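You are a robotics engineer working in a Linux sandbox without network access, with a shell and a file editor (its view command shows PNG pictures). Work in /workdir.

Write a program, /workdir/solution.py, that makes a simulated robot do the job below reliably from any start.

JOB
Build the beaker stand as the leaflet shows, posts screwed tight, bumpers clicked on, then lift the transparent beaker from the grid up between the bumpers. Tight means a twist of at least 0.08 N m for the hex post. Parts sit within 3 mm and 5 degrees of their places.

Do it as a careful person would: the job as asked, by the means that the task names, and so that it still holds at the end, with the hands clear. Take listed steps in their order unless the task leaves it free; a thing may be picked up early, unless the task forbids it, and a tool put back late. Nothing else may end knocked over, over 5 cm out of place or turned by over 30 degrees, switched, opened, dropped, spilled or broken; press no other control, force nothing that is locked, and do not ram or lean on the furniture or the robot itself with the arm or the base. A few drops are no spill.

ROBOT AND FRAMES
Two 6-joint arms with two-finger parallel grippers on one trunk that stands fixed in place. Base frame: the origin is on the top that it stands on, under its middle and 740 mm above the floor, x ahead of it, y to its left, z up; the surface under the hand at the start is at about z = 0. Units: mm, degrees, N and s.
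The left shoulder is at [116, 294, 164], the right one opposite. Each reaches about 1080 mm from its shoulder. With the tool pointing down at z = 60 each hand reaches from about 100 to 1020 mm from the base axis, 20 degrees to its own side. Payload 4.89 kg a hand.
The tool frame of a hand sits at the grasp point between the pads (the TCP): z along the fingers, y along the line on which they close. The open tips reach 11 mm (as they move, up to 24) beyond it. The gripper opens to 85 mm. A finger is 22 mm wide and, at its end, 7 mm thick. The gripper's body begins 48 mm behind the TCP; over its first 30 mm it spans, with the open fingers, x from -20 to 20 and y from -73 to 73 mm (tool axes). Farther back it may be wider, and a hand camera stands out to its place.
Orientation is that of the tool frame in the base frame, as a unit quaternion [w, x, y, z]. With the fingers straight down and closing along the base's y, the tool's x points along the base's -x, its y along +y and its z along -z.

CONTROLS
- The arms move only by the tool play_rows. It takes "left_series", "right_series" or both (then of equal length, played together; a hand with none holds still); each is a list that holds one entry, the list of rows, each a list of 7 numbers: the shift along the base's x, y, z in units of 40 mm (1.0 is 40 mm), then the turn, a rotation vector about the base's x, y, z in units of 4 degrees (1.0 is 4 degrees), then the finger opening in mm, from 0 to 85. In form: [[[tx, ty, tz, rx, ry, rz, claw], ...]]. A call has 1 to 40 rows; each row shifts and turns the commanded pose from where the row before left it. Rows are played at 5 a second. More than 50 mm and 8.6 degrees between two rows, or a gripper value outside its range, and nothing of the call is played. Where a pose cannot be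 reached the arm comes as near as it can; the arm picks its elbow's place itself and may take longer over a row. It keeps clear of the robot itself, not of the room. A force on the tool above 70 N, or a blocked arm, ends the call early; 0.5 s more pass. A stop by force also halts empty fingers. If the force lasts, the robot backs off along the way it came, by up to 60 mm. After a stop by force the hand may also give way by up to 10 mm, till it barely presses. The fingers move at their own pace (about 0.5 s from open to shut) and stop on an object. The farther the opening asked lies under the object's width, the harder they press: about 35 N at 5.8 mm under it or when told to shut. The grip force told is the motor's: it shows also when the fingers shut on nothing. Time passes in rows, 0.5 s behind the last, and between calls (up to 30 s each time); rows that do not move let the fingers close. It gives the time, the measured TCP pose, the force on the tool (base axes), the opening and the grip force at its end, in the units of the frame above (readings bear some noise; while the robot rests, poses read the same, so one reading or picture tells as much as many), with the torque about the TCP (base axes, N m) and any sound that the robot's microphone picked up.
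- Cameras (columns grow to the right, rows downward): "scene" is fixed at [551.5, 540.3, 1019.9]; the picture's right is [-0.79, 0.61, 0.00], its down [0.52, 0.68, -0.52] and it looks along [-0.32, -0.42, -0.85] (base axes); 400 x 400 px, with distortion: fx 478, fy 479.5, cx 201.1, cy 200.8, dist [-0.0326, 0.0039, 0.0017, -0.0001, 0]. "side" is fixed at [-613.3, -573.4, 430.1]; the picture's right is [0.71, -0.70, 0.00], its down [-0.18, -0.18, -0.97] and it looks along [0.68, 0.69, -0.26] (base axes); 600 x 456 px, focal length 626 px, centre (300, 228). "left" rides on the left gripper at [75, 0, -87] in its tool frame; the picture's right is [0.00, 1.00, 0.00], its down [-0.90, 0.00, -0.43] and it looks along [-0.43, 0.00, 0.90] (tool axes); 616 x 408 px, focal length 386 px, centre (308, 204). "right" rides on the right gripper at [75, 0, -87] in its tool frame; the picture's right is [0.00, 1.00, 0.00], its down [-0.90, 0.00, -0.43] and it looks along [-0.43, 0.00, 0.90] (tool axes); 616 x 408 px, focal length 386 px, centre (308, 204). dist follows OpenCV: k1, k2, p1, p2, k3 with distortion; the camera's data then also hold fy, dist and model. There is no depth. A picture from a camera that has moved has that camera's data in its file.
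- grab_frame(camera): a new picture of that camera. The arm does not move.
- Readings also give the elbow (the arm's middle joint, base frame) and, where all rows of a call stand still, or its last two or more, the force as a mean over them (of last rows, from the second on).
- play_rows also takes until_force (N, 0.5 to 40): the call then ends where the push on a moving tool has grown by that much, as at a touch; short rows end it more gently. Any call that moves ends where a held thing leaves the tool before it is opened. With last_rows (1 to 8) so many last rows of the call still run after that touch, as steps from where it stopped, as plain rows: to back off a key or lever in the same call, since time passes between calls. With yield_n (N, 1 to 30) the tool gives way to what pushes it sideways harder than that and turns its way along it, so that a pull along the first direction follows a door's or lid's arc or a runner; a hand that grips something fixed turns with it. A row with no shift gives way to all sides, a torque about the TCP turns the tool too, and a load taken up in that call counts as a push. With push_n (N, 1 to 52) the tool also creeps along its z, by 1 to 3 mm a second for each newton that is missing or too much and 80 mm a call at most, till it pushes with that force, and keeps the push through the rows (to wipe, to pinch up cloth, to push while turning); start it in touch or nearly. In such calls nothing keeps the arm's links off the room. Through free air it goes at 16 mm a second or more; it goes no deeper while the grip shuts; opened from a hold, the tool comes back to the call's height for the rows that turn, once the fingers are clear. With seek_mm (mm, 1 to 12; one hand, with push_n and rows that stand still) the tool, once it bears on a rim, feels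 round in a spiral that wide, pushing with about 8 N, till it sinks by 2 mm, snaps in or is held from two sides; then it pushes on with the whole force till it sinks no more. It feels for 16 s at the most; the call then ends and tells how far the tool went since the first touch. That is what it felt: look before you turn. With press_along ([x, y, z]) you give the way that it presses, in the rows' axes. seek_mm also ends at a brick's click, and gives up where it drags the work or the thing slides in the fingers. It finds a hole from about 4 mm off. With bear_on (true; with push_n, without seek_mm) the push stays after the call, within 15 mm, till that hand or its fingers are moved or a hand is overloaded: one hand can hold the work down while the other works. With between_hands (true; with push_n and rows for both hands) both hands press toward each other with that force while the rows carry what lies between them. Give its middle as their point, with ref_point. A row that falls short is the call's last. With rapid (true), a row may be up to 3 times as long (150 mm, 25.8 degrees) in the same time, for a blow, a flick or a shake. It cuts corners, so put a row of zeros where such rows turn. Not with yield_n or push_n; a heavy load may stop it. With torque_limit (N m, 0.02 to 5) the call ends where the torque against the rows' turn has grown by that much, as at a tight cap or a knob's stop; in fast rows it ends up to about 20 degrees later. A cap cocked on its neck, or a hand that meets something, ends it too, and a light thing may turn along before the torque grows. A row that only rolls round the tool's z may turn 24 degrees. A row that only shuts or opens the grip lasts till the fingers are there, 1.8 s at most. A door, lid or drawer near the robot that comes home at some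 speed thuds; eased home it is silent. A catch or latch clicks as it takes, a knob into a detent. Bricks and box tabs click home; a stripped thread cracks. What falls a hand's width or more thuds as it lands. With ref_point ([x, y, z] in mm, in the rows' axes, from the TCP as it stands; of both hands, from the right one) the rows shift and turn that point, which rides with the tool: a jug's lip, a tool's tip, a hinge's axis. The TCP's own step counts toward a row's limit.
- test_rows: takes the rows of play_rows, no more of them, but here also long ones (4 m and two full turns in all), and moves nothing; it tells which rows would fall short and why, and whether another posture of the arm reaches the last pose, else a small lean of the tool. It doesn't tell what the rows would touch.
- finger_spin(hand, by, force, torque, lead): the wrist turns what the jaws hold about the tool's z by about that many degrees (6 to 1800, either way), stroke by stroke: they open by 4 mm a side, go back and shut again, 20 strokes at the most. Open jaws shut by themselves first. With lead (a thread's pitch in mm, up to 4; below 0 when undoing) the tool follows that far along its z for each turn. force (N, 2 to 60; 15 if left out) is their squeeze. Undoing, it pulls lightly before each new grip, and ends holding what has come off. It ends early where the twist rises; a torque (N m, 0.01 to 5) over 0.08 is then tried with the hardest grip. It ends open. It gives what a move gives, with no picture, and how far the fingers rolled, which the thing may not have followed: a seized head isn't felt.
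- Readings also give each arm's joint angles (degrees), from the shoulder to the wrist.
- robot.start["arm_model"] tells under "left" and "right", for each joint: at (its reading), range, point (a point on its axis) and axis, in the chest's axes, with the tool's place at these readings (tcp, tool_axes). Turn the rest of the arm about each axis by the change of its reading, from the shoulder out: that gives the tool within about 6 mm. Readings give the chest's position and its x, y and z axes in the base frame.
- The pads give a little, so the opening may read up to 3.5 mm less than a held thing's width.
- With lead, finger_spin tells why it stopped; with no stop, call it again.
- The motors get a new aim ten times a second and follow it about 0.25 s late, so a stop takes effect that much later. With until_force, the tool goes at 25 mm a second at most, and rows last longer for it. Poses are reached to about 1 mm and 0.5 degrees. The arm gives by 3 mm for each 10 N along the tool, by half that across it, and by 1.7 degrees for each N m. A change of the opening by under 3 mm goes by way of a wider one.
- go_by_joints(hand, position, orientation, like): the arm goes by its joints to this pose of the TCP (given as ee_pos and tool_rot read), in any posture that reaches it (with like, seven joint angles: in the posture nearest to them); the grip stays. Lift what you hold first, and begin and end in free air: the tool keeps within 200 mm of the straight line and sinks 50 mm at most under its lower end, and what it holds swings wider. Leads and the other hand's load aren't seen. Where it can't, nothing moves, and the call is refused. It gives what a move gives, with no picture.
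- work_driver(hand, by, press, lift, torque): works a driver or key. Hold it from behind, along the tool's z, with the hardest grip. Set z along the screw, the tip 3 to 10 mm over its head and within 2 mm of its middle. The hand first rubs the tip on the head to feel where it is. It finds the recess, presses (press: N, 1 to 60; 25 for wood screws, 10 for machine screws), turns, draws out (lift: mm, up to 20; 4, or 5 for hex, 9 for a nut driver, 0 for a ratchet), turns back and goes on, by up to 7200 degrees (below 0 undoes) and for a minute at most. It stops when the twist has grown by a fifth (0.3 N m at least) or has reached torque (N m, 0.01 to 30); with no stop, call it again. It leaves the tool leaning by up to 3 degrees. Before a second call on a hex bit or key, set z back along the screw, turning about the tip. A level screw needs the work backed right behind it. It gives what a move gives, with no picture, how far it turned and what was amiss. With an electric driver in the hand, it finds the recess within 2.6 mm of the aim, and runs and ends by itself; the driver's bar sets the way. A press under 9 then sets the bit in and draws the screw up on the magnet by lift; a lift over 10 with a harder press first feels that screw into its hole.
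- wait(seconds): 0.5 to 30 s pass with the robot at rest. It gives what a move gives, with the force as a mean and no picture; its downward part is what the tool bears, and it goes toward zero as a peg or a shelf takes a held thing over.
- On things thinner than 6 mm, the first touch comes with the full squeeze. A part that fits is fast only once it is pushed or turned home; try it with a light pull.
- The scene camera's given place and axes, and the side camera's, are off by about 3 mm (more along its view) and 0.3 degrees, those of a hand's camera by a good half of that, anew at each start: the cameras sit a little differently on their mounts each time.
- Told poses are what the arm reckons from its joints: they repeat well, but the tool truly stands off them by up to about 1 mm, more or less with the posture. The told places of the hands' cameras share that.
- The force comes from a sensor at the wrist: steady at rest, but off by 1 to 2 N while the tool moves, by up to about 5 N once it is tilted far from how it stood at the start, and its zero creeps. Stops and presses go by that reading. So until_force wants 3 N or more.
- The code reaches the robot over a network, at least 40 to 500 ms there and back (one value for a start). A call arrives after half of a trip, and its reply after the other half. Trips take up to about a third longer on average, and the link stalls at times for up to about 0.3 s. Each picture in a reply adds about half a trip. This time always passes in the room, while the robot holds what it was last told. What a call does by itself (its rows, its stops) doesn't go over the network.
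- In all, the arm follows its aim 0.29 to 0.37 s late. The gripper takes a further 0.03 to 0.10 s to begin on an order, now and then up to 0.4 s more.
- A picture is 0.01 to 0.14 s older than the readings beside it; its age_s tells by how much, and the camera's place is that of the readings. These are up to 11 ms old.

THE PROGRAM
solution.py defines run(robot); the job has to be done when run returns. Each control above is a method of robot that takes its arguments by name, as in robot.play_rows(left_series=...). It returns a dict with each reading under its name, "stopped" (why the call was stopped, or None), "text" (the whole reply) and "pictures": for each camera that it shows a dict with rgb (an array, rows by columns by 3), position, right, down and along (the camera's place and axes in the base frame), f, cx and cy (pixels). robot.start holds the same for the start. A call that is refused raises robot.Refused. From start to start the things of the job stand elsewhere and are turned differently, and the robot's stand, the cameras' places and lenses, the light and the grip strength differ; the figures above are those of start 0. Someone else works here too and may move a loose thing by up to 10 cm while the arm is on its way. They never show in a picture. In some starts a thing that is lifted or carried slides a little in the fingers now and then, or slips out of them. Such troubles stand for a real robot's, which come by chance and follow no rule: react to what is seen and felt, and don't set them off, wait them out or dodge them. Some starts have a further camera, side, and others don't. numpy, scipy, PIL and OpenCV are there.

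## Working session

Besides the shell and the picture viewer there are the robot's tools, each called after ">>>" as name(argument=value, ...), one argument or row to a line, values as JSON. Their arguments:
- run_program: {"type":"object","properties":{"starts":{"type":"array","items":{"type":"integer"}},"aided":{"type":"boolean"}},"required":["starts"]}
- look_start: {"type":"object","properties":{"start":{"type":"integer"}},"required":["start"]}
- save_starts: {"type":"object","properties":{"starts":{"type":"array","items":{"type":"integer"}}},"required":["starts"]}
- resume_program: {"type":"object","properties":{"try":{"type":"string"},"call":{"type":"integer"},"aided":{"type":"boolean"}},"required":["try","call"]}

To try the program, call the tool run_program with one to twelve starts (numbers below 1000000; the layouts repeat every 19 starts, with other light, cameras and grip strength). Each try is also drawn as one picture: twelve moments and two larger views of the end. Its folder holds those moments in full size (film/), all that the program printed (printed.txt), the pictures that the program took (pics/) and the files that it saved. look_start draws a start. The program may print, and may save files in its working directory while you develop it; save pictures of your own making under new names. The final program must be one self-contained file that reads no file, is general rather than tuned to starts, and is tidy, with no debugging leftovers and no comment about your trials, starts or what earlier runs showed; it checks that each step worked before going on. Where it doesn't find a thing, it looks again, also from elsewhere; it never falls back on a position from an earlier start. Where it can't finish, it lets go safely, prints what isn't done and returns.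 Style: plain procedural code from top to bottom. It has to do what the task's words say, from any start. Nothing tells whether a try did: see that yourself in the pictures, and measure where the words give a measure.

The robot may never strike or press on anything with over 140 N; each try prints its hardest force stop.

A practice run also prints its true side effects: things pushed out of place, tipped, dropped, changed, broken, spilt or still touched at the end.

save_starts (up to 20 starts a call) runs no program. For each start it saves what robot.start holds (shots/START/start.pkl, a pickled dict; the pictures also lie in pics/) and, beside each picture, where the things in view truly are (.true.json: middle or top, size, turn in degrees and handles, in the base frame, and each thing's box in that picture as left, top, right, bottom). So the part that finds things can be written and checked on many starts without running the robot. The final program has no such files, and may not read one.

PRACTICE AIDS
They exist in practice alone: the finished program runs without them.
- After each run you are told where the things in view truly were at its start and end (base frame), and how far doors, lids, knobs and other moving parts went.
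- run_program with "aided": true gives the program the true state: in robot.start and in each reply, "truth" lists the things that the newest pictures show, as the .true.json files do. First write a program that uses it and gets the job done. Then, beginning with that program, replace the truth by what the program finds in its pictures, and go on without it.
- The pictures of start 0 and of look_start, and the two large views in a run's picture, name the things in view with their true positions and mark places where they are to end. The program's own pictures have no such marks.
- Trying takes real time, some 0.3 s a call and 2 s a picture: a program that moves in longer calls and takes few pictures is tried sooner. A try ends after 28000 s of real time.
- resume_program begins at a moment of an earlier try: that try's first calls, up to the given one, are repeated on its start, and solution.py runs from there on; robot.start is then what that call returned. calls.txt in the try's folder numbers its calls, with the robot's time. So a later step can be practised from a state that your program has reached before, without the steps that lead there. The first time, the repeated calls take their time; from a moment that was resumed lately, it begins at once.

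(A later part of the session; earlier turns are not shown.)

```bash
cd /workdir && cat src/j_work.py
```

```text
# --------------------------------------------------------------- picking up

WIDTH = {"hex post": 19.0, "spacer": 18.0, "bumper": 16.5, "plain deck": 3.0, "pinned deck": 3.0, "beaker": 20.0}


def is_fallen(part):
    return part["kind"] in SMALL and not is_upright(part)


def in_hand(hand):
    """The held part, in the base frame."""
    return dict(held[hand], frame=joined(tool(hand), held[hand]["frame"]))


def spins(kind):
    return range(30, 390, 60) if kind == "hex post" else range(0, 360, 15)


def standing_grips(kind):
    """Tool poses in a small part's frame that take it from its tip, each with a cost."""
    pads = ((13.0, 0.0),) if kind == "bumper" else ((24.0, 0.0), (39.0, 4.0))
    for spin, pitch, aside in grid(spins(kind), (0, -12, 12, -24, 24, -36, 36), (0, -6, 6)):
        rot = yawed(spin) @ turn([0, pitch, 0]) @ DOWN
        for pad, cost in pads:
            middle = (pad + abs(pitch) / 8) * UP + aside * yawed(spin)[:, 0]
            yield (middle - 15 * rot[:, 2], rot), cost + abs(pitch) / 4 + abs(aside) / 2


def lying_grips(kind):
    """Tool poses in the frame of a lying part, x down, that take it from above near its foot."""
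    spots = (-3.5,) if kind == "bumper" else (13.0, 3.0)
    for flip, pitch, roll, deep, along in grid((0, 180), (0, -15, 15, -30, 30), (0, -12, 12), (6.5, 3.5), spots):
        rot = yawed(roll) @ turn([0, 90 + pitch, 0]) @ yawed(flip)
        cost = abs(pitch) / 4 + abs(roll) / 4 + 6.5 - deep + (spots[0] - along) / 3
        yield (along * UP - (25 - deep) * rot[:, 2], rot), cost


def grips(hand, part):
    """The tool poses that take hold of the part, each with a cost."""
    kind, frame = part["kind"], part["frame"]
    if kind in DECKS:
        local = [((yawed(side) @ [DECK_HALF - TAB_THICK / 2, along, 26.0], yawed(side + flip) @ DOWN), abs(along) / 3)
                 for side, flip, along in grid((0, 180), (-90, 90), (0, -14, 14))]
    elif kind == "beaker":
        goal = goal_at(hand, kind, MIDDLE[0], STEPS[kind]["turns"][0])
        local = [(backed((HANDLE_FOOT + (-pitch / 4, 0, 5), turn([0, pitch, 0]) @ yawed(flip) @ DOWN), 15), pitch / 2)
                 for flip, pitch in grid((0, 180), (0, 7, 14))]
        local = [(pose, cost) for pose, cost in local if abs(wrist_roll(hand, *joined(goal, pose))) < 155]
    elif is_upright(part):
        local = standing_grips(kind)
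    else:
        frame, local = (frame[0], along_axes(frame[1][:, 2])), lying_grips(kind)
    return [(joined(frame, pose), cost) for pose, cost in local]


def take_hold(robot, hand, part, opening):
    """Shuts the fingers on the part and checks that it is between them."""
    width = set_jaws(robot, hand, 0)
    if not 0.8 * WIDTH[part["kind"]] - 1 < width < WIDTH[part["kind"]] + 4:
        set_jaws(robot, hand, opening)
        raise Trouble(f"the fingers did not shut on the {part['kind']}")
    origin, rot = joined(inverse(tool(hand)), part["frame"])
    if part["kind"] in SMALL:
        axis = unit(rot[:, 2] * [1, 0, 1])
        origin, rot = origin * [1, 0, 1], turn(np.degrees(np.cross(rot[:, 2], axis))) @ rot
    held[hand] = dict(kind=part["kind"], frame=(origin, rot), width=width, place=place_of(part),
                      sideways=part["kind"] in SMALL and rot[2, 2] > -0.7)


def grasp(robot, hand, part):
    """Takes hold of a loose part, after a last look from above it. Tells whether there was room."""
    kind = part["kind"]
    opening = WIDTH[kind] + 16
    park(robot, OTHER[hand])
    grip = best_hold(robot, hand, grips(hand, part), (opening, WIDTH[kind]), obstacles(but=part))
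    if grip is None or not travel(robot, hand, raised(grip, 85 if kind in SMALL else 70), opening):
        return False
    again = resighted(matcher([look(robot, hand)], kind, close=True), part, 1.5 * np.eye(6)[[0, 1] if kind == "beaker" else [0, 1, 5]],
                      within(part["frame"], centre_of(part)))
    shift = centre_of(again) - centre_of(part)
    if again["score"] < 0.6 * LEAST[kind] or np.linalg.norm(shift) > 5:
        raise Trouble(f"the {kind} is no longer where it was seen")
    grip = grip[0] + shift / 2, grip[1]
    move(robot, hand, [raised(grip, 65), grip], step=5, until_force=6)
    take_hold(robot, hand, dict(part, frame=(part["frame"][0] + shift / 2, part["frame"][1])), opening)
    loose[:] = [other for other in loose if other is not part]
    return True


def check_hold(robot, hand, *more_eyes):
    """Looks at the held part and notes how far it has slid down and, if it hangs to one side, turned."""
    pose, part = tool(hand), in_hand(hand)
    (origin, rot), kind = part["frame"], part["kind"]
    if kind == "beaker":        # it hangs by the top of its handle, and its glass distorts the view
        return
    match = matcher([look(robot, eye) for eye in (hand, *more_eyes)], kind)
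    lopsided = kind in DECKS or part["sideways"]
    pads, closing = placed(pose, 15 * UP), pose[1][:, 1]
    aside, ahead, rise, angle = grid((-0.5, 0, 0.5), (-1.2, 0, 1.2) if part["sideways"] else (0,),
                                     np.arange(-40, 16, 1.0), range(-24, 25, 2) if lopsided else (0,)).T
    turns = Rotation.from_rotvec(angle[:, None] * closing, degrees=True).as_matrix()
    origins = pads + turns @ (origin - pads) + rise[:, None] * UP + ahead[:, None] * np.cross(closing, UP)
    rots = turns @ rot
    scores = sum(match(origins + aside[:, None] * closing, rots, layer) for layer in ("soft", "sharp")) / 2
    scores -= np.abs(rise) / 2000 + np.abs(angle) / 300
    guesses = [dict(part, score=0.1)]
    for _ in range(5):
        k = np.argmax(scores)
        guesses.append(dict(part, frame=(origins[k], rots[k]), score=scores[k]))
        scores[(np.abs(rise - rise[k]) < 3) & (np.abs(angle - angle[k]) < 5)] = -1
    if lopsided:
        spread = np.kron(np.eye(2), pose[1].T) * np.array([0.8, 0.4, 0.8, 0.5, 0.8, 0.6])[:, None]
        guesses = [dict(part, score=0.17)] + [resighted(match, each, spread, within(each["frame"], pads))
                                              for each in guesses]
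    best = max(guesses, key=lambda each: each["score"] - np.linalg.norm(turn_vector(each["frame"][1] @ rot.T)) / 300)
    held[hand]["frame"] = joined(inverse(pose), best["frame"])


def hand_over(robot, hand):
    """Passes a part that was picked up lying to the other hand, which takes it from its tip."""
    taker, kind = OTHER[hand], held[hand]["kind"]
    axis, own = unit([0, -SIDE[hand], 1]), held[hand]["frame"][1][:, 2]
    rots = [Rotation.align_vectors([axis, (sense, 0, 0)], [own, (0, 1, 0)])[0].as_matrix() for sense in (-1, 1)]
    meeting = np.array([stand[hand][0][0] + 60, 0, 250])
    if not travel(robot, hand, (meeting, min(rots, key=lambda rot: rot[2, 2]))):
        raise Trouble("the hands find no way to each other")

    def grip_on(part):
        beyond = 34.0 if kind == "bumper" else 54.0
        return max((joined(part["frame"], (beyond * UP, yawed(spin) @ DOWN)) for spin in spins(kind)),
                   key=lambda pose: pose[1][:, 0] @ tool(hand)[1][:, 2])

    opening, grip = WIDTH[kind] + 16, grip_on(in_hand(hand))
    set_jaws(robot, taker, opening)
    move(robot, taker, [raised(backed(grip, 200), 40), backed(grip, 70)])
    check_hold(robot, hand, taker)
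    move(robot, taker, [backed(grip_on(in_hand(hand)), 60)], step=10, degrees=4)
    part = resighted(matcher([look(robot, taker)], kind), in_hand(hand), np.eye(6)[:3])
    if part["score"] < LEAST[kind]:
        raise Trouble(f"the {taker} hand does not see the {kind} that it is to take")
    move(robot, taker, [backed(grip_on(part), 55), grip_on(part)], step=4, until_force=5)
    take_hold(robot, taker, part, opening)
    let_go(robot, hand)
    move(robot, hand, [backed(tool(hand), 120)], step=15)
    park(robot, hand)
    return taker


def place_of(part):
    """The free place on the stand where the part already sits; None if it sits on none."""
    kind, (origin, rot) = part["kind"], joined(inverse(stand["left"]), part["frame"])
    step = STEPS[kind]
    turned = kind in SMALL or min(abs(wrapped(heading(rot[:, 0]) - angle)) for angle in step["turns"]) < 3
    low = -2.5 < origin[2] - step["height"] < (6 if kind == "hex post" else 3)
    level = tilt(rot[:, 2]) < (4 if kind in SMALL else 1.5)
    return next((place for place in free_places(kind)
                 if turned and low and level and apart(origin, place) < 3 and kind != "beaker"), None)


def free_places(kind):
    return [place for place in STEPS[kind]["places"]
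            if not any(part["kind"] == kind and (part["place"] == place).all() for part in fitted)]


def fetch(robot, part):
    """Takes a close look at the part and picks it up, upright. Returns the hand that holds it."""
    kind, least = part["kind"], LEAST[part["kind"]] + (0 if times_doubted(part) else 0.05)
    for _ in range(3):
        spot = centre_of(part)
        hands = HANDS if spot[1] > (stand["left"][0][1] - 40) / 2 else HANDS[::-1]
        hands = hands[::-1] if times_doubted(part) % 3 == 2 and abs(spot[1]) < 200 else hands
        views = views_around(robot, hands[0], spot, 230 if kind in SMALL else 280)
        loose[:] = [other for other in loose if other is not part]
        take_stock(views, spot, 130)
        near = [other for other in loose
                if other["kind"] == kind and other["score"] > least and apart(centre_of(other), spot) < 130]
        if not near:
            raise Trouble(f"a closer look shows no {kind} there")
        part = min(near, key=lambda other: apart(centre_of(other), spot))
        if apart(centre_of(part), spot) < 25:
            break
    hand = next((hand for hand in hands if grasp(robot, hand, part)), None)
    if hand is None:
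        raise Trouble(f"there is no room to take hold of the {kind}")
    if held[hand]["place"] is None:
        move(robot, hand, [raised(tool(hand), 25)], step=6)
    return hand_over(robot, hand) if held[hand]["sideways"] else hand


# -------------------------------------------------------------- setting down

def lower(robot, hand, briskly, slowly):
    """Goes down by these two stretches, or until the hand meets something."""
    steps = [3] * round(briskly / 3) + [1] * round(slowly)
    return play(robot, hand, [[0, 0, -step / 40, 0, 0, 0, 0] for step in steps], until_force=4)


def let_go(robot, hand):
    set_jaws(robot, hand, held.pop(hand)["width"] + 12)


def hover_over(robot, hand, goals, height):
    """Carries the held part to that height over one of the goal frames and returns that frame;
    None if the hand has no room at any of them."""
    width, points = held[hand]["width"], obstacles()
    points = points[np.linalg.norm(points[:, :2] - goals[0][0][:2], axis=1) > 6]
    poses = [joined(goal, inverse(held[hand]["frame"])) for goal in goals]
    pose = best_hold(robot, hand, [(pose, 0) for pose in poses], (width + 12, width), points)
    if pose is None or not travel(robot, hand, raised(pose, height)):
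        return None
    goal = next(goal for goal, each in zip(goals, poses) if each is pose)
    check_hold(robot, hand)
    move(robot, hand, [raised(joined(goal, inverse(held[hand]["frame"])), height)], step=8, degrees=3)
    return goal


def put_aside(robot, hand):
    """Sets the held part down on a bare stretch of the table, on the hand's own side."""
    kind, spots = held[hand]["kind"], table["bare"]
    reach = np.linalg.norm(spots[:, :2] - ARM_BASE * (1, SIDE[hand]), axis=1)
    spots = spots[(spots[:, 0] > 160) & (SIDE[hand] * spots[:, 1] > -100) & (reach > 260) & (reach < 680)]
    room = np.minimum(cKDTree(obstacles()[:, :2]).query(spots[:, :2])[0], cKDTree(table["taken"]).query(spots)[0] + 20)
    worth = np.minimum(room, 70 if kind in SMALL else 120) - np.linalg.norm(spots - tool(hand)[0], axis=1) / 30
    rest = held[hand]["frame"][1] if held[hand]["sideways"] else np.eye(3)
    if held[hand]["sideways"]:
        rest = turn([0, np.degrees(np.arctan(rest[2, 2] / rest[0, 2])), 0]) @ DOWN @ rest
    for _ in range(12):
        spot = spots[np.argmax(worth)]
        worth[np.linalg.norm(spots - spot, axis=1) < 40] = -np.inf
        spot = spot - UP * (BULK[kind] @ rest[2]).min()
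        goal = hover_over(robot, hand, [(spot, yawed(angle) @ rest) for angle in range(0, 360, 30)], SLIDE + 5)
        if goal is not None:
            lower(robot, hand, SLIDE - 5, 25)
            loose.append(dict(kind=kind, frame=goal, score=0.5))
            let_go(robot, hand)
            move(robot, hand, [raised(tool(hand), 80)], step=15)
            return
    raise Trouble(f"there is no room to put the {kind} aside")


def goal_at(hand, kind, place, angle=0):
    origin, rot = joined(stand[hand], (lifted(place, STEPS[kind]["height"]), yawed(angle)))
    return origin + nudge[hand], rot


def seat(robot, hand, place):
    """Lowers the held part onto its place, feeling for the stud or the pins if it meets their ends.
    Tells whether it clicked."""
    kind = held[hand]["kind"]
    goals = [goal_at(hand, kind, place, angle) for angle in STEPS[kind]["turns"]]
    peg = STEPS[kind]["peg"]

    def is_high():
        return in_hand(hand)["frame"][0][2] - goals[0][0][2] > {"hex post": 8, "beaker": 15}.get(kind, 5)

    for attempt in range(3):
        if hover_over(robot, hand, goals, peg + SLIDE) is None:
            raise Trouble(f"the {hand} hand has no room at the {kind}'s place")
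        reply = lower(robot, hand, SLIDE - 5, peg + 12)
        touched, heard = reply["stopped"], reply["text"]
        if is_high():
            check_hold(robot, hand)
        if is_high() and kind != "beaker":
            heard += play(robot, hand, still(hand, 4), push_n=8, press_along=[0, 0, -1])["text"]
        if is_high() and (kind in SMALL or (kind in DECKS and attempt > 0)):
            heard += play(robot, hand, still(hand, 3), push_n=8, seek_mm=4, press_along=[0, 0, -1])["text"]
        if touched and not is_high():
            return "snap" in heard
        move(robot, hand, [raised(tool(hand), peg + 10)], step=6)
    raise Trouble(f"the {kind} does not go down onto its place")


def level_yaw(hand):
    """The tool's orientation with its lean taken out."""
    return yawed(lean_and_yaw(tool(hand)[1])[1]) @ DOWN


def screw_tight(robot, hand, foot):
    """Turns the hex post that stands on a stud between the open fingers until the twist rises."""
    move(robot, hand, [(at_height(foot, PLATE_TOP + 56), level_yaw(hand))], step=3, degrees=3)
    for _ in range(3):
        reply = noted(robot.finger_spin(hand=hand, by=1260, force=15, torque=0.15, lead=1.25))
        jaws[hand] = reply[hand + "_opening"]
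        if "twist" in reply["text"]:
            return True
    return False


def press_home(robot, hand, foot):
    """Presses on a bumper's head with shut fingers, so that it clicks if it has not yet."""
    top = foot + KINDS["bumper"]["length"] * UP
    move(robot, hand, [raised(tool(hand), 30), (top + 50 * UP, level_yaw(hand))], step=10, degrees=4)
    set_jaws(robot, hand, 0)
    lower(robot, hand, 12, 20)
    heard = play(robot, hand, still(hand, 5), push_n=15)["text"]
    return "snap" in heard or abs(tool(hand)[0][2] - tip_reach(0) - top[2] + 1) < 3


def fit(robot, hand):
    """Builds the held part into the stand."""
    kind, place, clicked = held[hand]["kind"], held[hand]["place"], False
    if place is None:
        about = cKDTree(np.vstack([ROBOT_BULK] + [bulk(part) for part in likely(kind)])[:, :2])
        place = max(free_places(kind), key=lambda place: min(about.query(goal_at(hand, kind, place)[0][:2])[0], 50))
        clicked = seat(robot, hand, place)
    foot, rot = in_hand(hand)["frame"]
    goal = goal_at(hand, kind, place)[0]
    let_go(robot, hand)
    fast = True
    if kind == "hex post":
        fast = screw_tight(robot, hand, (foot + goal) / 2)
        nudge[hand] += fast * np.clip(at_height(tool(hand)[0] - goal, 0), -2, 2) / 2
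    elif kind == "bumper" and not clicked:
        fast = press_home(robot, hand, goal)
    move(robot, hand, [raised(tool(hand), 75)], step=12)
    part = dict(kind=kind, frame=(goal, yawed(heading(rot[:, 0]))), place=place, score=0.5)
    (fitted if fast else loose).append(part)
    if not fast:
        raise Trouble(f"the {kind} is not fast")


def verify(robot, kind):
    """Looks at the parts of this kind on the stand. Those not seen in their places count as loose."""
    middle = placed(stand["left"], UP * (STEPS[kind]["height"] + 25))
    views = views_around(robot, "left", middle, 280 if kind == "beaker" else 250)
    for part in [part for part in fitted if part["kind"] == kind]:
        origin = goal_at("left", kind, part["place"])[0] - nudge["left"]
        rots = np.array([part["frame"][1] @ yawed(angle) for angle in range(0, 60 if kind == "hex post" else 1, 3)])
        match = matcher(views, kind)
        rot = rots[np.argmax(match(np.tile(origin, (len(rots), 1)), rots, "sharp"))]
        spread = np.eye(6) if kind in DECKS else np.eye(6)[[0, 1, 2, 5]]
        seen = resighted(match, dict(part, frame=(origin, rot)), spread)
        offset = seen["frame"][0] - origin
        if seen["score"] < 0.6 * LEAST[kind] or np.abs(offset).max() > 2.5 or tilt(seen["frame"][1][:, 2]) > 1.5:
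            fitted[:] = [other for other in fitted if other is not part]
            loose.append(dict(seen, score=0.5))
    if missing(kind):
        raise Trouble(f"a look at the stand does not show each {kind} in its place")


# ------------------------------------------------------------------ the job

def recover(robot):
    """After a mishap: draws the hands back and sets down what they hold."""
    for hand in sorted(HANDS, key=lambda hand: hand in held):
        for attempt in range(3):
            try:
                pose = tool(hand)
                if attempt == 0 and pose[0][2] < 370:
                    high = hand not in held and pose[0][2] > 220
                    play(robot, hand, rows_through(hand, [backed(pose, 70) if high else raised(pose, 70)], 10, 4))
                if hand in held:
                    put_aside(robot, hand)
                elif OTHER[hand] in held:
                    park(robot, hand)
                break
            except (Trouble, robot.Refused) as trouble:
                print("While making room:", trouble)


def next_part(robot, kind):
    """The loose part of this kind to take next, after a new survey if none is well seen."""
    parts = [part for part in likely(kind) if part["score"] > LEAST[kind] + 0.07]
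    while not parts and table["surveys"] < MOST_SURVEYS:
        survey(robot)
        parts = likely(kind)
    if not likely(kind):
        raise Trouble(f"no {kind} is to be seen")
    return min(parts or likely(kind), key=lambda part: (times_doubted(part), is_fallen(part),
                                                        apart(centre_of(part), stand["left"][0])))


def hemmed_in(kind):
    """A loose part of a later step that the hands could no longer take once the stand has grown."""
    order = list(STEPS)
    for later in SMALL:
        grown = [bulk(dict(kind=each, frame=goal_at("left", each, place)))
                 for each in order[:order.index(later) + 1] for place in STEPS[each]["places"]]
        for part in likely(later) if order.index(later) > order.index(kind) else []:
            if apart(centre_of(part), stand["left"][0]) < 170 and not times_doubted(part):
                points = np.vstack([obstacles(but=part)] + grown)
                if all(len(roomy_holds(hand, grips(hand, part), (WIDTH[later] + 18, WIDTH[later]), points)) < 3
                       for hand in HANDS):
                    return part
    return None


def build(robot, kind):
    """Does one step of the leaflet, trying again after each mishap."""
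    for _ in range(8 + 4 * missing(kind)):
        part = None
        try:
            if not missing(kind):
                return verify(robot, kind)
            part = hemmed_in(kind) or next_part(robot, kind)
            hand = fetch(robot, part)
            fit(robot, hand) if part["kind"] == kind else put_aside(robot, hand)
        except (Trouble, robot.Refused) as trouble:
            print("Trying again:", trouble)
            doubts.extend([part] if part else [])
            recover(robot)
    raise Trouble(f"too many tries with the {kind}")


def run(robot):
    noted(robot.start)
    try:
        for hand in HANDS:
            park(robot, hand)
        find_stand(robot)
        survey(robot)
        for kind in STEPS:
            build(robot, kind)
        for hand in HANDS:
            park(robot, hand)
    except (Trouble, robot.Refused) as trouble:
        print("Stopped:", trouble)
        recover(robot)
    left = [f"{missing(kind)} x {kind}" for kind in STEPS if missing(kind)]
    print("Not done: " + ", ".join(left) if left else "The stand is built and the beaker stands on it.")
```

```bash
cd /workdir && cat src/d_outline.py src/e_parts.py
```

```text
# ---------------------------------------------------------------- outlines

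def tip_reach(opening):
    """How far the finger tips reach beyond the TCP."""
    return np.sqrt(57.15 ** 2 - (opening / 2 - 4.9) ** 2) - 32


def finger_sections(opening):
    """Cross-sections of one finger from its tip back: z, half width in x, least and most y."""
    tip, inner = tip_reach(opening), opening / 2
    outer = 62 + opening * 11 / 85
    return [(tip, 11, inner, inner + 7), (tip - 17, 11, inner, inner + 9),
            (tip - 37, 14, inner, inner + 23), (tip - 48, 16, inner + 1, inner + 33),
            (-48, 20, 6 + inner / 2, outer - 4), (-78, 20, 0, outer)]


def unhidden(view, opening):
    """1 where the fingers leave the camera's view free."""
    mask = np.ones(view["rgb"].shape[:2], np.uint8)
    in_tool = dict(view, eye=CAMERA_AT, axes=(turn([0, -CAMERA_LEAN, 0]) @ yawed(90)).T)
    in_tool = mounted(dict(in_tool, told=(in_tool["eye"], in_tool["axes"])), mount[view["hand"]])
    sections = finger_sections(opening)
    for side in (-1, 1):
        for pair in zip(sections, sections[1:]):
            corners = [(x, side * y, z) for z, half, *ys in pair for x in (-half, half) for y in ys]
            pixels = np.round(project(in_tool, corners)).astype(np.int32)
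            cv2.fillConvexPoly(mask, cv2.convexHull(pixels), 0)
    return cv2.erode(mask, np.ones((5, 5), np.uint8), borderValue=0).astype(np.float32)


def with_edges(view, opening):
    """Adds the edge directions (as doubled angles, sharp and spread out) and the colour maps."""
    logs = np.log(cv2.GaussianBlur(view["rgb"], (0, 0), 0.8) + 12)
    dx, dy = (cv2.Sobel(logs, -1, k, 1 - k, scale=0.125) for k in (1, 0))
    doubled = np.dstack([(dx * dx - dy * dy).mean(axis=2), 2 * (dx * dy).mean(axis=2)])
    energy = (dx * dx + dy * dy).mean(axis=2)
    floor = max(0.008 ** 2, 6 * np.percentile(energy, 30))
    edges = doubled / (floor + cv2.dilate(energy, np.ones((3, 3), np.uint8)))[..., None]
    edges *= (energy / (cv2.dilate(energy, np.ones((3, 3), np.uint8)) + 1e-12))[..., None] ** 0.5
    free = unhidden(view, opening)
    red, green, blue = np.moveaxis(logs, 2, 0)
    table = np.clip((green - (red + blue) / 2 - 0.13) / 0.08, 0, 1) * np.clip((green - red - 0.08) / 0.08, 0, 1)
    brass = np.clip(((red + green) / 2 - blue - 0.3) / 0.2, 0, 1) * np.clip((red - green + 0.25) / 0.1, 0, 1)
    navy = np.clip((blue - red - 0.35) / 0.2, 0, 1) * np.clip((blue - green - 0.12) / 0.15, 0, 1)
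    steel = (1 - table) * (1 - brass) * (1 - navy)
    dark = steel * np.clip((np.percentile(green, 70) - green - 0.15) / 0.2, 0, 1)
    colours = dict(table=table, brass=brass, navy=navy, steel=steel, dark=dark)
    return dict(view, sharp=np.dstack([edges, free]),
                soft=np.dstack([2 * cv2.GaussianBlur(edges, (0, 0), 1.5), free]),
                colours={name: np.dstack([share * free, free]) for name, share in colours.items()})


def pieces(start, end, normals, section):
    """An edge cut into short pieces: middle, extent, the normals of its two faces and the
    section of the outline that it counts for."""
    start, end = np.array(start, float), np.array(end, float)
    count = max(1, round(np.linalg.norm(end - start) / 5))
    return [[start + (end - start) * (k + 0.5) / count, (end - start) / count, *normals, (section, 0, 0)]
            for k in range(count)]


def round_outline(profile):
    """Edges of a turned body, given as (height, radius, section), for an eye on its x side."""
    edges, slopes = [], [(-1.0, 0.0)]
    for (h0, r0, _), (h1, r1, section) in zip(profile, profile[1:]):
        slopes.append(unit([r0 - r1, h1 - h0]))
        if h1 > h0:
            for side in (-1, 1):
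                edges += pieces((0, side * r0, h0), (0, side * r1, h1), [(1, 0, 0)] * 2,
                                SIDES if h0 == 0 else section)
    slopes.append((1.0, 0.0))
    for (height, radius, section), below, above in zip(profile, slopes, slopes[1:]):
        if below[0] > above[0] + 0.1 or (height > 0 and below[0] == -1):
            continue
        count, smooth = max(8, round(radius * 1.8)), np.dot(below, above) > 0.75
        for angle in (np.arange(count) + 0.5) * 360 / count:
            out, along = yawed(angle).T[:2]
            edges.append([radius * out + height * UP, along * radius * 2 * np.pi / count,
                          below[0] * UP + below[1] * out, above[0] * UP + above[1] * out,
                          (section, smooth, 0)])
    return np.array(edges)


def hexagon_outline(flats, height):
    edges = []
    for angle in range(0, 360, 60):
        face, next_face = yawed(angle)[:, 0], yawed(angle + 60)[:, 0]
        first, second = (yawed(angle + k)[:, 0] * flats / np.sqrt(3) for k in (-30, 30))
        edges += pieces(first, second, [face, -UP], FOOT)
        edges += pieces(first + height * UP, second + height * UP, [face, UP], SHOULDER)
        edges += pieces(second, second + height * UP, [face, next_face], SIDES)
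    return np.array(edges)


SIDES, FOOT, SHOULDER, TIP = range(4)
STUD = [(60, 4, TIP), (73, 4, TIP), (76, 2.8, TIP)]
KINDS = {
    "hex post": dict(colour="steel", width=19.0, radius=10.2, body=60.0, length=76.0,
                     rough=round_outline([(0, 10.2, FOOT), (60, 10.2, SHOULDER)] + STUD),
                     round=round_outline(STUD), facets=hexagon_outline(19.0, 60.0)),
    "spacer": dict(colour="brass", width=18.0, radius=9.0, body=60.0, length=69.0,
                   round=round_outline([(0, 9, FOOT), (60, 9, SHOULDER), (60, 4, TIP), (65, 4, TIP),
                                        (69, 2.2, TIP)])),
    "bumper": dict(colour="navy", width=16.5, radius=8.2, body=16.5, length=21.0,
                   round=round_outline([(0, 8.2, FOOT), (16.5, 8.2, SHOULDER), (21, 5.2, TIP)])),
    "handle": dict(colour="dark", width=16.0, radius=8.0, body=43.0, length=43.0,
                   round=round_outline([(0, 8, FOOT), (43, 8, SHOULDER)])),
}


def edge_sums(view, edges, origins, rots, layer):
    """For each pose and section of the edges: how much the picture bears out, and how much shows."""
    origins = ((origins - view["eye"]) @ view["axes"].T).astype(np.float32)
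    rots = (view["axes"] @ rots).astype(np.float32)
    middle, extent, first, second = (np.moveaxis(rots @ edges[:, k].T.astype(np.float32), 1, 0)
                                     for k in range(4))
    middle += origins.T[..., None]
    first, second = (first * middle).sum(axis=0) < 0, (second * middle).sum(axis=0) < 0
    facing = np.where(edges[:, 4, 1] > 0, first ^ second, first | second)
    depth = np.maximum(middle[2], 1)
    x, y = middle[:2] / depth
    dx, dy = extent[0] - x * extent[2], extent[1] - y * extent[2]
    square = dx * dx + dy * dy + 1e-9
    seen = sample(view[layer], np.stack([x, y], axis=-1) * view["f"] + view["centre"])
    weight = np.sqrt(square) * facing * seen[..., 2]
    agreement = ((dy * dy - dx * dx) * seen[..., 0] - 2 * dx * dy * seen[..., 1]) / square
    sections = (edges[:, 4, :1] == np.arange(4)).astype(np.float32)
    return np.array([(agreement * weight) @ sections, weight @ sections])


def outline_sums(view, kind, origins, rots, layer):
    shape = KINDS[kind]
    axis = rots[:, :, 2]
    across = unit(np.cross(axis, view["eye"] - origins) + 1e-6)
    facing = np.stack([np.cross(across, axis), across, axis], axis=2)
    if layer == "soft" and "rough" in shape:
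        return edge_sums(view, shape["rough"], origins, facing, layer)
    sums = edge_sums(view, shape["round"], origins, facing, layer)
    if "facets" in shape:
        sums += edge_sums(view, shape["facets"], origins, rots, layer)
    return sums


def shown(view, points):
    """Whether the points lie in the picture and clear of the fingers."""
    return sample(view["sharp"], project(view, points))[..., 2] > 0.5


def outline_match(views, kind, origins, rots, layer="sharp"):
    """How well the views bear out all sections of the part's outline, for each pose."""
    total = np.zeros((2, len(origins), 4))
    middles = origins + rots[:, :, 2] * KINDS[kind]["length"] / 2
    for view in views:
        some = shown(view, middles) | shown(view, origins)
        if some.any():
            total[:, some] += outline_sums(view, kind, origins[some], rots[some], layer)
    overall = total[0].sum(axis=1) / (total[1].sum(axis=1) + KINDS[kind]["length"])
    shares = (total[0] + 6 * overall[:, None]) / (total[1] + 12)
    return np.exp(np.log(np.maximum(shares, -0.05) + 0.1).mean(axis=1)) - 0.1


def colour_match(views, kind, origins, axes):
    """The share of the part's axis that shows in its colour, for each pose."""
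    shape = KINDS[kind]
    shares = (0.5, 0.9, 1.0, 1.12) if kind == "hex post" else (0.2, 0.55, 0.9)  # its sides mirror the table
    points = origins[:, None] + axes[:, None] * shape["body"] * np.array(shares)[:, None]
    total = sum(sample(view["colours"][shape["colour"]], project(view, points)).sum(axis=1)
                for view in views)
    return total[:, 0] / (total[:, 1] + 0.5)


def best_pose(score, frame, spread, pivot=(0, 0, 0), rounds=10, count=150):
    """Climbs to the best scoring frame nearby by random search. The spread is a matrix whose
    rows are typical changes: a shift in mm and a turn in degrees about a point in the frame."""
    chance = np.random.default_rng(0)
    middle, scatter = np.zeros(len(spread)), np.eye(len(spread))
    best = middle
    for _ in range(rounds):
        tries = middle + chance.standard_normal((count, len(spread))) @ scatter
        tries[0] = best
        change = tries @ spread
        rots = Rotation.from_rotvec(change[:, 3:], degrees=True).as_matrix() @ frame[1]
        origins = frame[0] + change[:, :3] + (frame[1] - rots) @ pivot
        scores = score(origins, rots)
        order = np.argsort(-scores)
        elite, best = tries[order[:count // 8]], tries[order[0]]
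        spreading = 0.7 * np.atleast_2d(np.cov(elite.T)) + 0.3 * scatter.T @ scatter
        middle, scatter = elite.mean(axis=0), np.linalg.cholesky(spreading).T
    return (origins[order[0]], rots[order[0]]), scores[order[0]]


# ---------------------------------------------------- finding the small parts

def middle_of(part):
    return placed(part["frame"], UP * KINDS[part["kind"]]["length"] / 2)


def is_upright(part):
    return tilt(part["frame"][1][:, 2]) < 35


def along_axes(axes):
    """Rotations whose z lies along these axes and whose y is level."""
    level = unit(np.cross(UP, axes) + [0, 1e-6, 0])
    return np.stack([np.cross(level, axes), level, axes], axis=-1)


def upright_guesses(views, kind, spots, floors):
    origins = np.vstack([lifted(spots, z) for z in floors])
    origins = origins[colour_match(views, kind, origins, UP[None]) > 0.5]
    return origins, np.tile(np.eye(3), (len(origins), 1, 1))


def askew_guesses(views, kind, studs):
    """Poses of a part that sits askew on one of these studs."""
    rises, angles, ways = grid((2, 6, 10), (7, 14, 21), range(0, 360, 20)).T
    rots = np.array([turn(angle * yawed(way)[:, 0]) for angle, way in zip(angles, ways)])
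    origins = np.reshape([stud + rises[:, None] * UP for stud in studs], (-1, 3))
    rots = np.tile(rots, (len(studs), 1, 1))
    good = colour_match(views, kind, origins, rots[:, :, 2]) > 0.5 if studs else []
    return origins[good], rots[good]


def tumbled_guesses(views, kind, spots, floors):
    """Poses of a short part on its side or head wherever its colour shows."""
    shape = KINDS[kind]
    middles = np.vstack([lifted(spots, z + shape["radius"]) for z in floors])
    middles = middles[colour_match(views, kind, middles, 0 * UP[None]) > 0.8]
    axes = np.array([yawed(angle)[:, 0] for angle in range(0, 360, 20)] + [-UP])
    origins = middles[:, None] - axes * shape["length"] / 2
    return origins.reshape(-1, 3), np.tile(along_axes(axes), (len(middles), 1, 1))


def lying_guesses(views, kind, spots, floors):
    """Poses of a post that lies or leans beside a straight line in a picture."""
    shape, area = KINDS[kind], cKDTree(spots)
    heights = [(z + 9, z + 9) for z in floors] + [(12, 20), (20, 12), (12, 28), (28, 12)]
    origins, axes = [np.zeros((0, 3))], [np.zeros((0, 3))]
    for view in views:
        grey = (view["rgb"][..., 0] ** 0.7 * 5).astype(np.uint8)
        lines = cv2.createLineSegmentDetector().detect(grey)[0]
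        if lines is None:
            continue
        pixels = lines.reshape(-1, 2, 2)
        rays = lifted((pixels - view["centre"]) / view["f"], 1.0) @ view["axes"]
        for zs in heights:
            ends = view["eye"] + rays * ((zs - view["eye"][2]) / np.minimum(rays[..., 2], -0.1))[..., None]
            length = np.linalg.norm(ends[:, 1] - ends[:, 0], axis=1)
            ends = ends[(length > 25) & (length < 75) & (area.query(ends.mean(axis=1)[:, :2])[0] < 15)]
            middle, axis = ends.mean(axis=1), unit(ends[:, 1] - ends[:, 0])
            across = unit(np.cross(axis, middle - view["eye"]))
            for side, slide, sense in grid((-1, 1), (-12, -6, 0, 6, 12), (-1, 1)):
                origins.append(middle + side * shape["radius"] * across
                               + axis * (slide - sense * shape["body"] / 2))
                axes.append(sense * axis)
    origins, axes = np.vstack(origins), np.vstack(axes)
    good = (colour_match(views, kind, origins, axes) > 0.5) & (np.abs(axes[:, 2]) < 0.5)
    return origins[good], along_axes(axes[good])


def refined(views, kind, frame, reach=2.0):
    """The part whose outline fits the views best near this frame, with its score."""
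    shape, axis = KINDS[kind], frame[1][:, 2]
    spread = np.hstack([np.eye(3) * reach, np.zeros((3, 3))])
    if abs(axis[2]) < 0.999:
        spread = np.vstack([spread, np.hstack([np.zeros((2, 3)), frame[1].T[:2] * 2 * reach])])
    pivot = UP * shape["length"] / 2
    frame, _ = best_pose(lambda o, r: outline_match(views, kind, o, r, "soft"), frame, spread, pivot, 6, 100)
    spread = spread * 0.6 / reach
    if "facets" in shape:
        rots = np.array([frame[1] @ yawed(angle) for angle in range(0, 60, 3)])
        frame = frame[0], rots[np.argmax(outline_match(views, kind, np.tile(frame[0], (20, 1)), rots))]
        spread = np.vstack([spread, [0, 0, 0, *(4 * frame[1][:, 2])]])
    frame, score = best_pose(lambda o, r: outline_match(views, kind, o, r), frame, spread, pivot)
    colour = colour_match(views, kind, frame[0][None], frame[1][None, :, 2])[0]
    return dict(kind=kind, frame=frame, score=score * min(1.0, colour / 0.6))


def best_of(views, kind, guesses, count):
    """The parts that the most promising of the guessed poses lead to."""
    origins, rots = guesses
    scores = np.concatenate([np.zeros(0)] + [
        outline_match(views, kind, origins[k:k + 4000], rots[k:k + 4000], "soft")
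        for k in range(0, len(origins), 4000)])
    middles = origins + rots[:, :, 2] * KINDS[kind]["length"] / 2
    parts = []
    while len(parts) < count and (scores > 0.1).any():
        k = np.argmax(scores)
        parts.append(refined(views, kind, (origins[k], rots[k])))
        scores[(np.linalg.norm(middles - middles[k], axis=1) < 14) & (rots[:, :, 2] @ rots[k, :, 2] > 0.5)] = 0
    return parts


def axis_points(part, count=7):
    return placed(part["frame"], np.linspace(0.1, 0.9, count)[:, None] * UP * KINDS[part["kind"]]["length"])


def distinct(parts):
    """The best of those parts that take up the same room, best first."""
    kept = []
    for part in sorted(parts, key=lambda part: -part["score"]):
        if all(cKDTree(axis_points(other)).query(axis_points(part))[0].min() > 14 for other in kept):
            kept.append(part)
    return kept


def find_parts(views, kind, spots, floors, studs, count):
    fallen = tumbled_guesses if kind == "bumper" else lying_guesses
    return distinct(best_of(views, kind, upright_guesses(views, kind, spots, floors), count)
                    + best_of(views, kind, askew_guesses(views, kind, studs), 2)
                    + best_of(views, kind, fallen(views, kind, spots, floors), 2 * count))
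```

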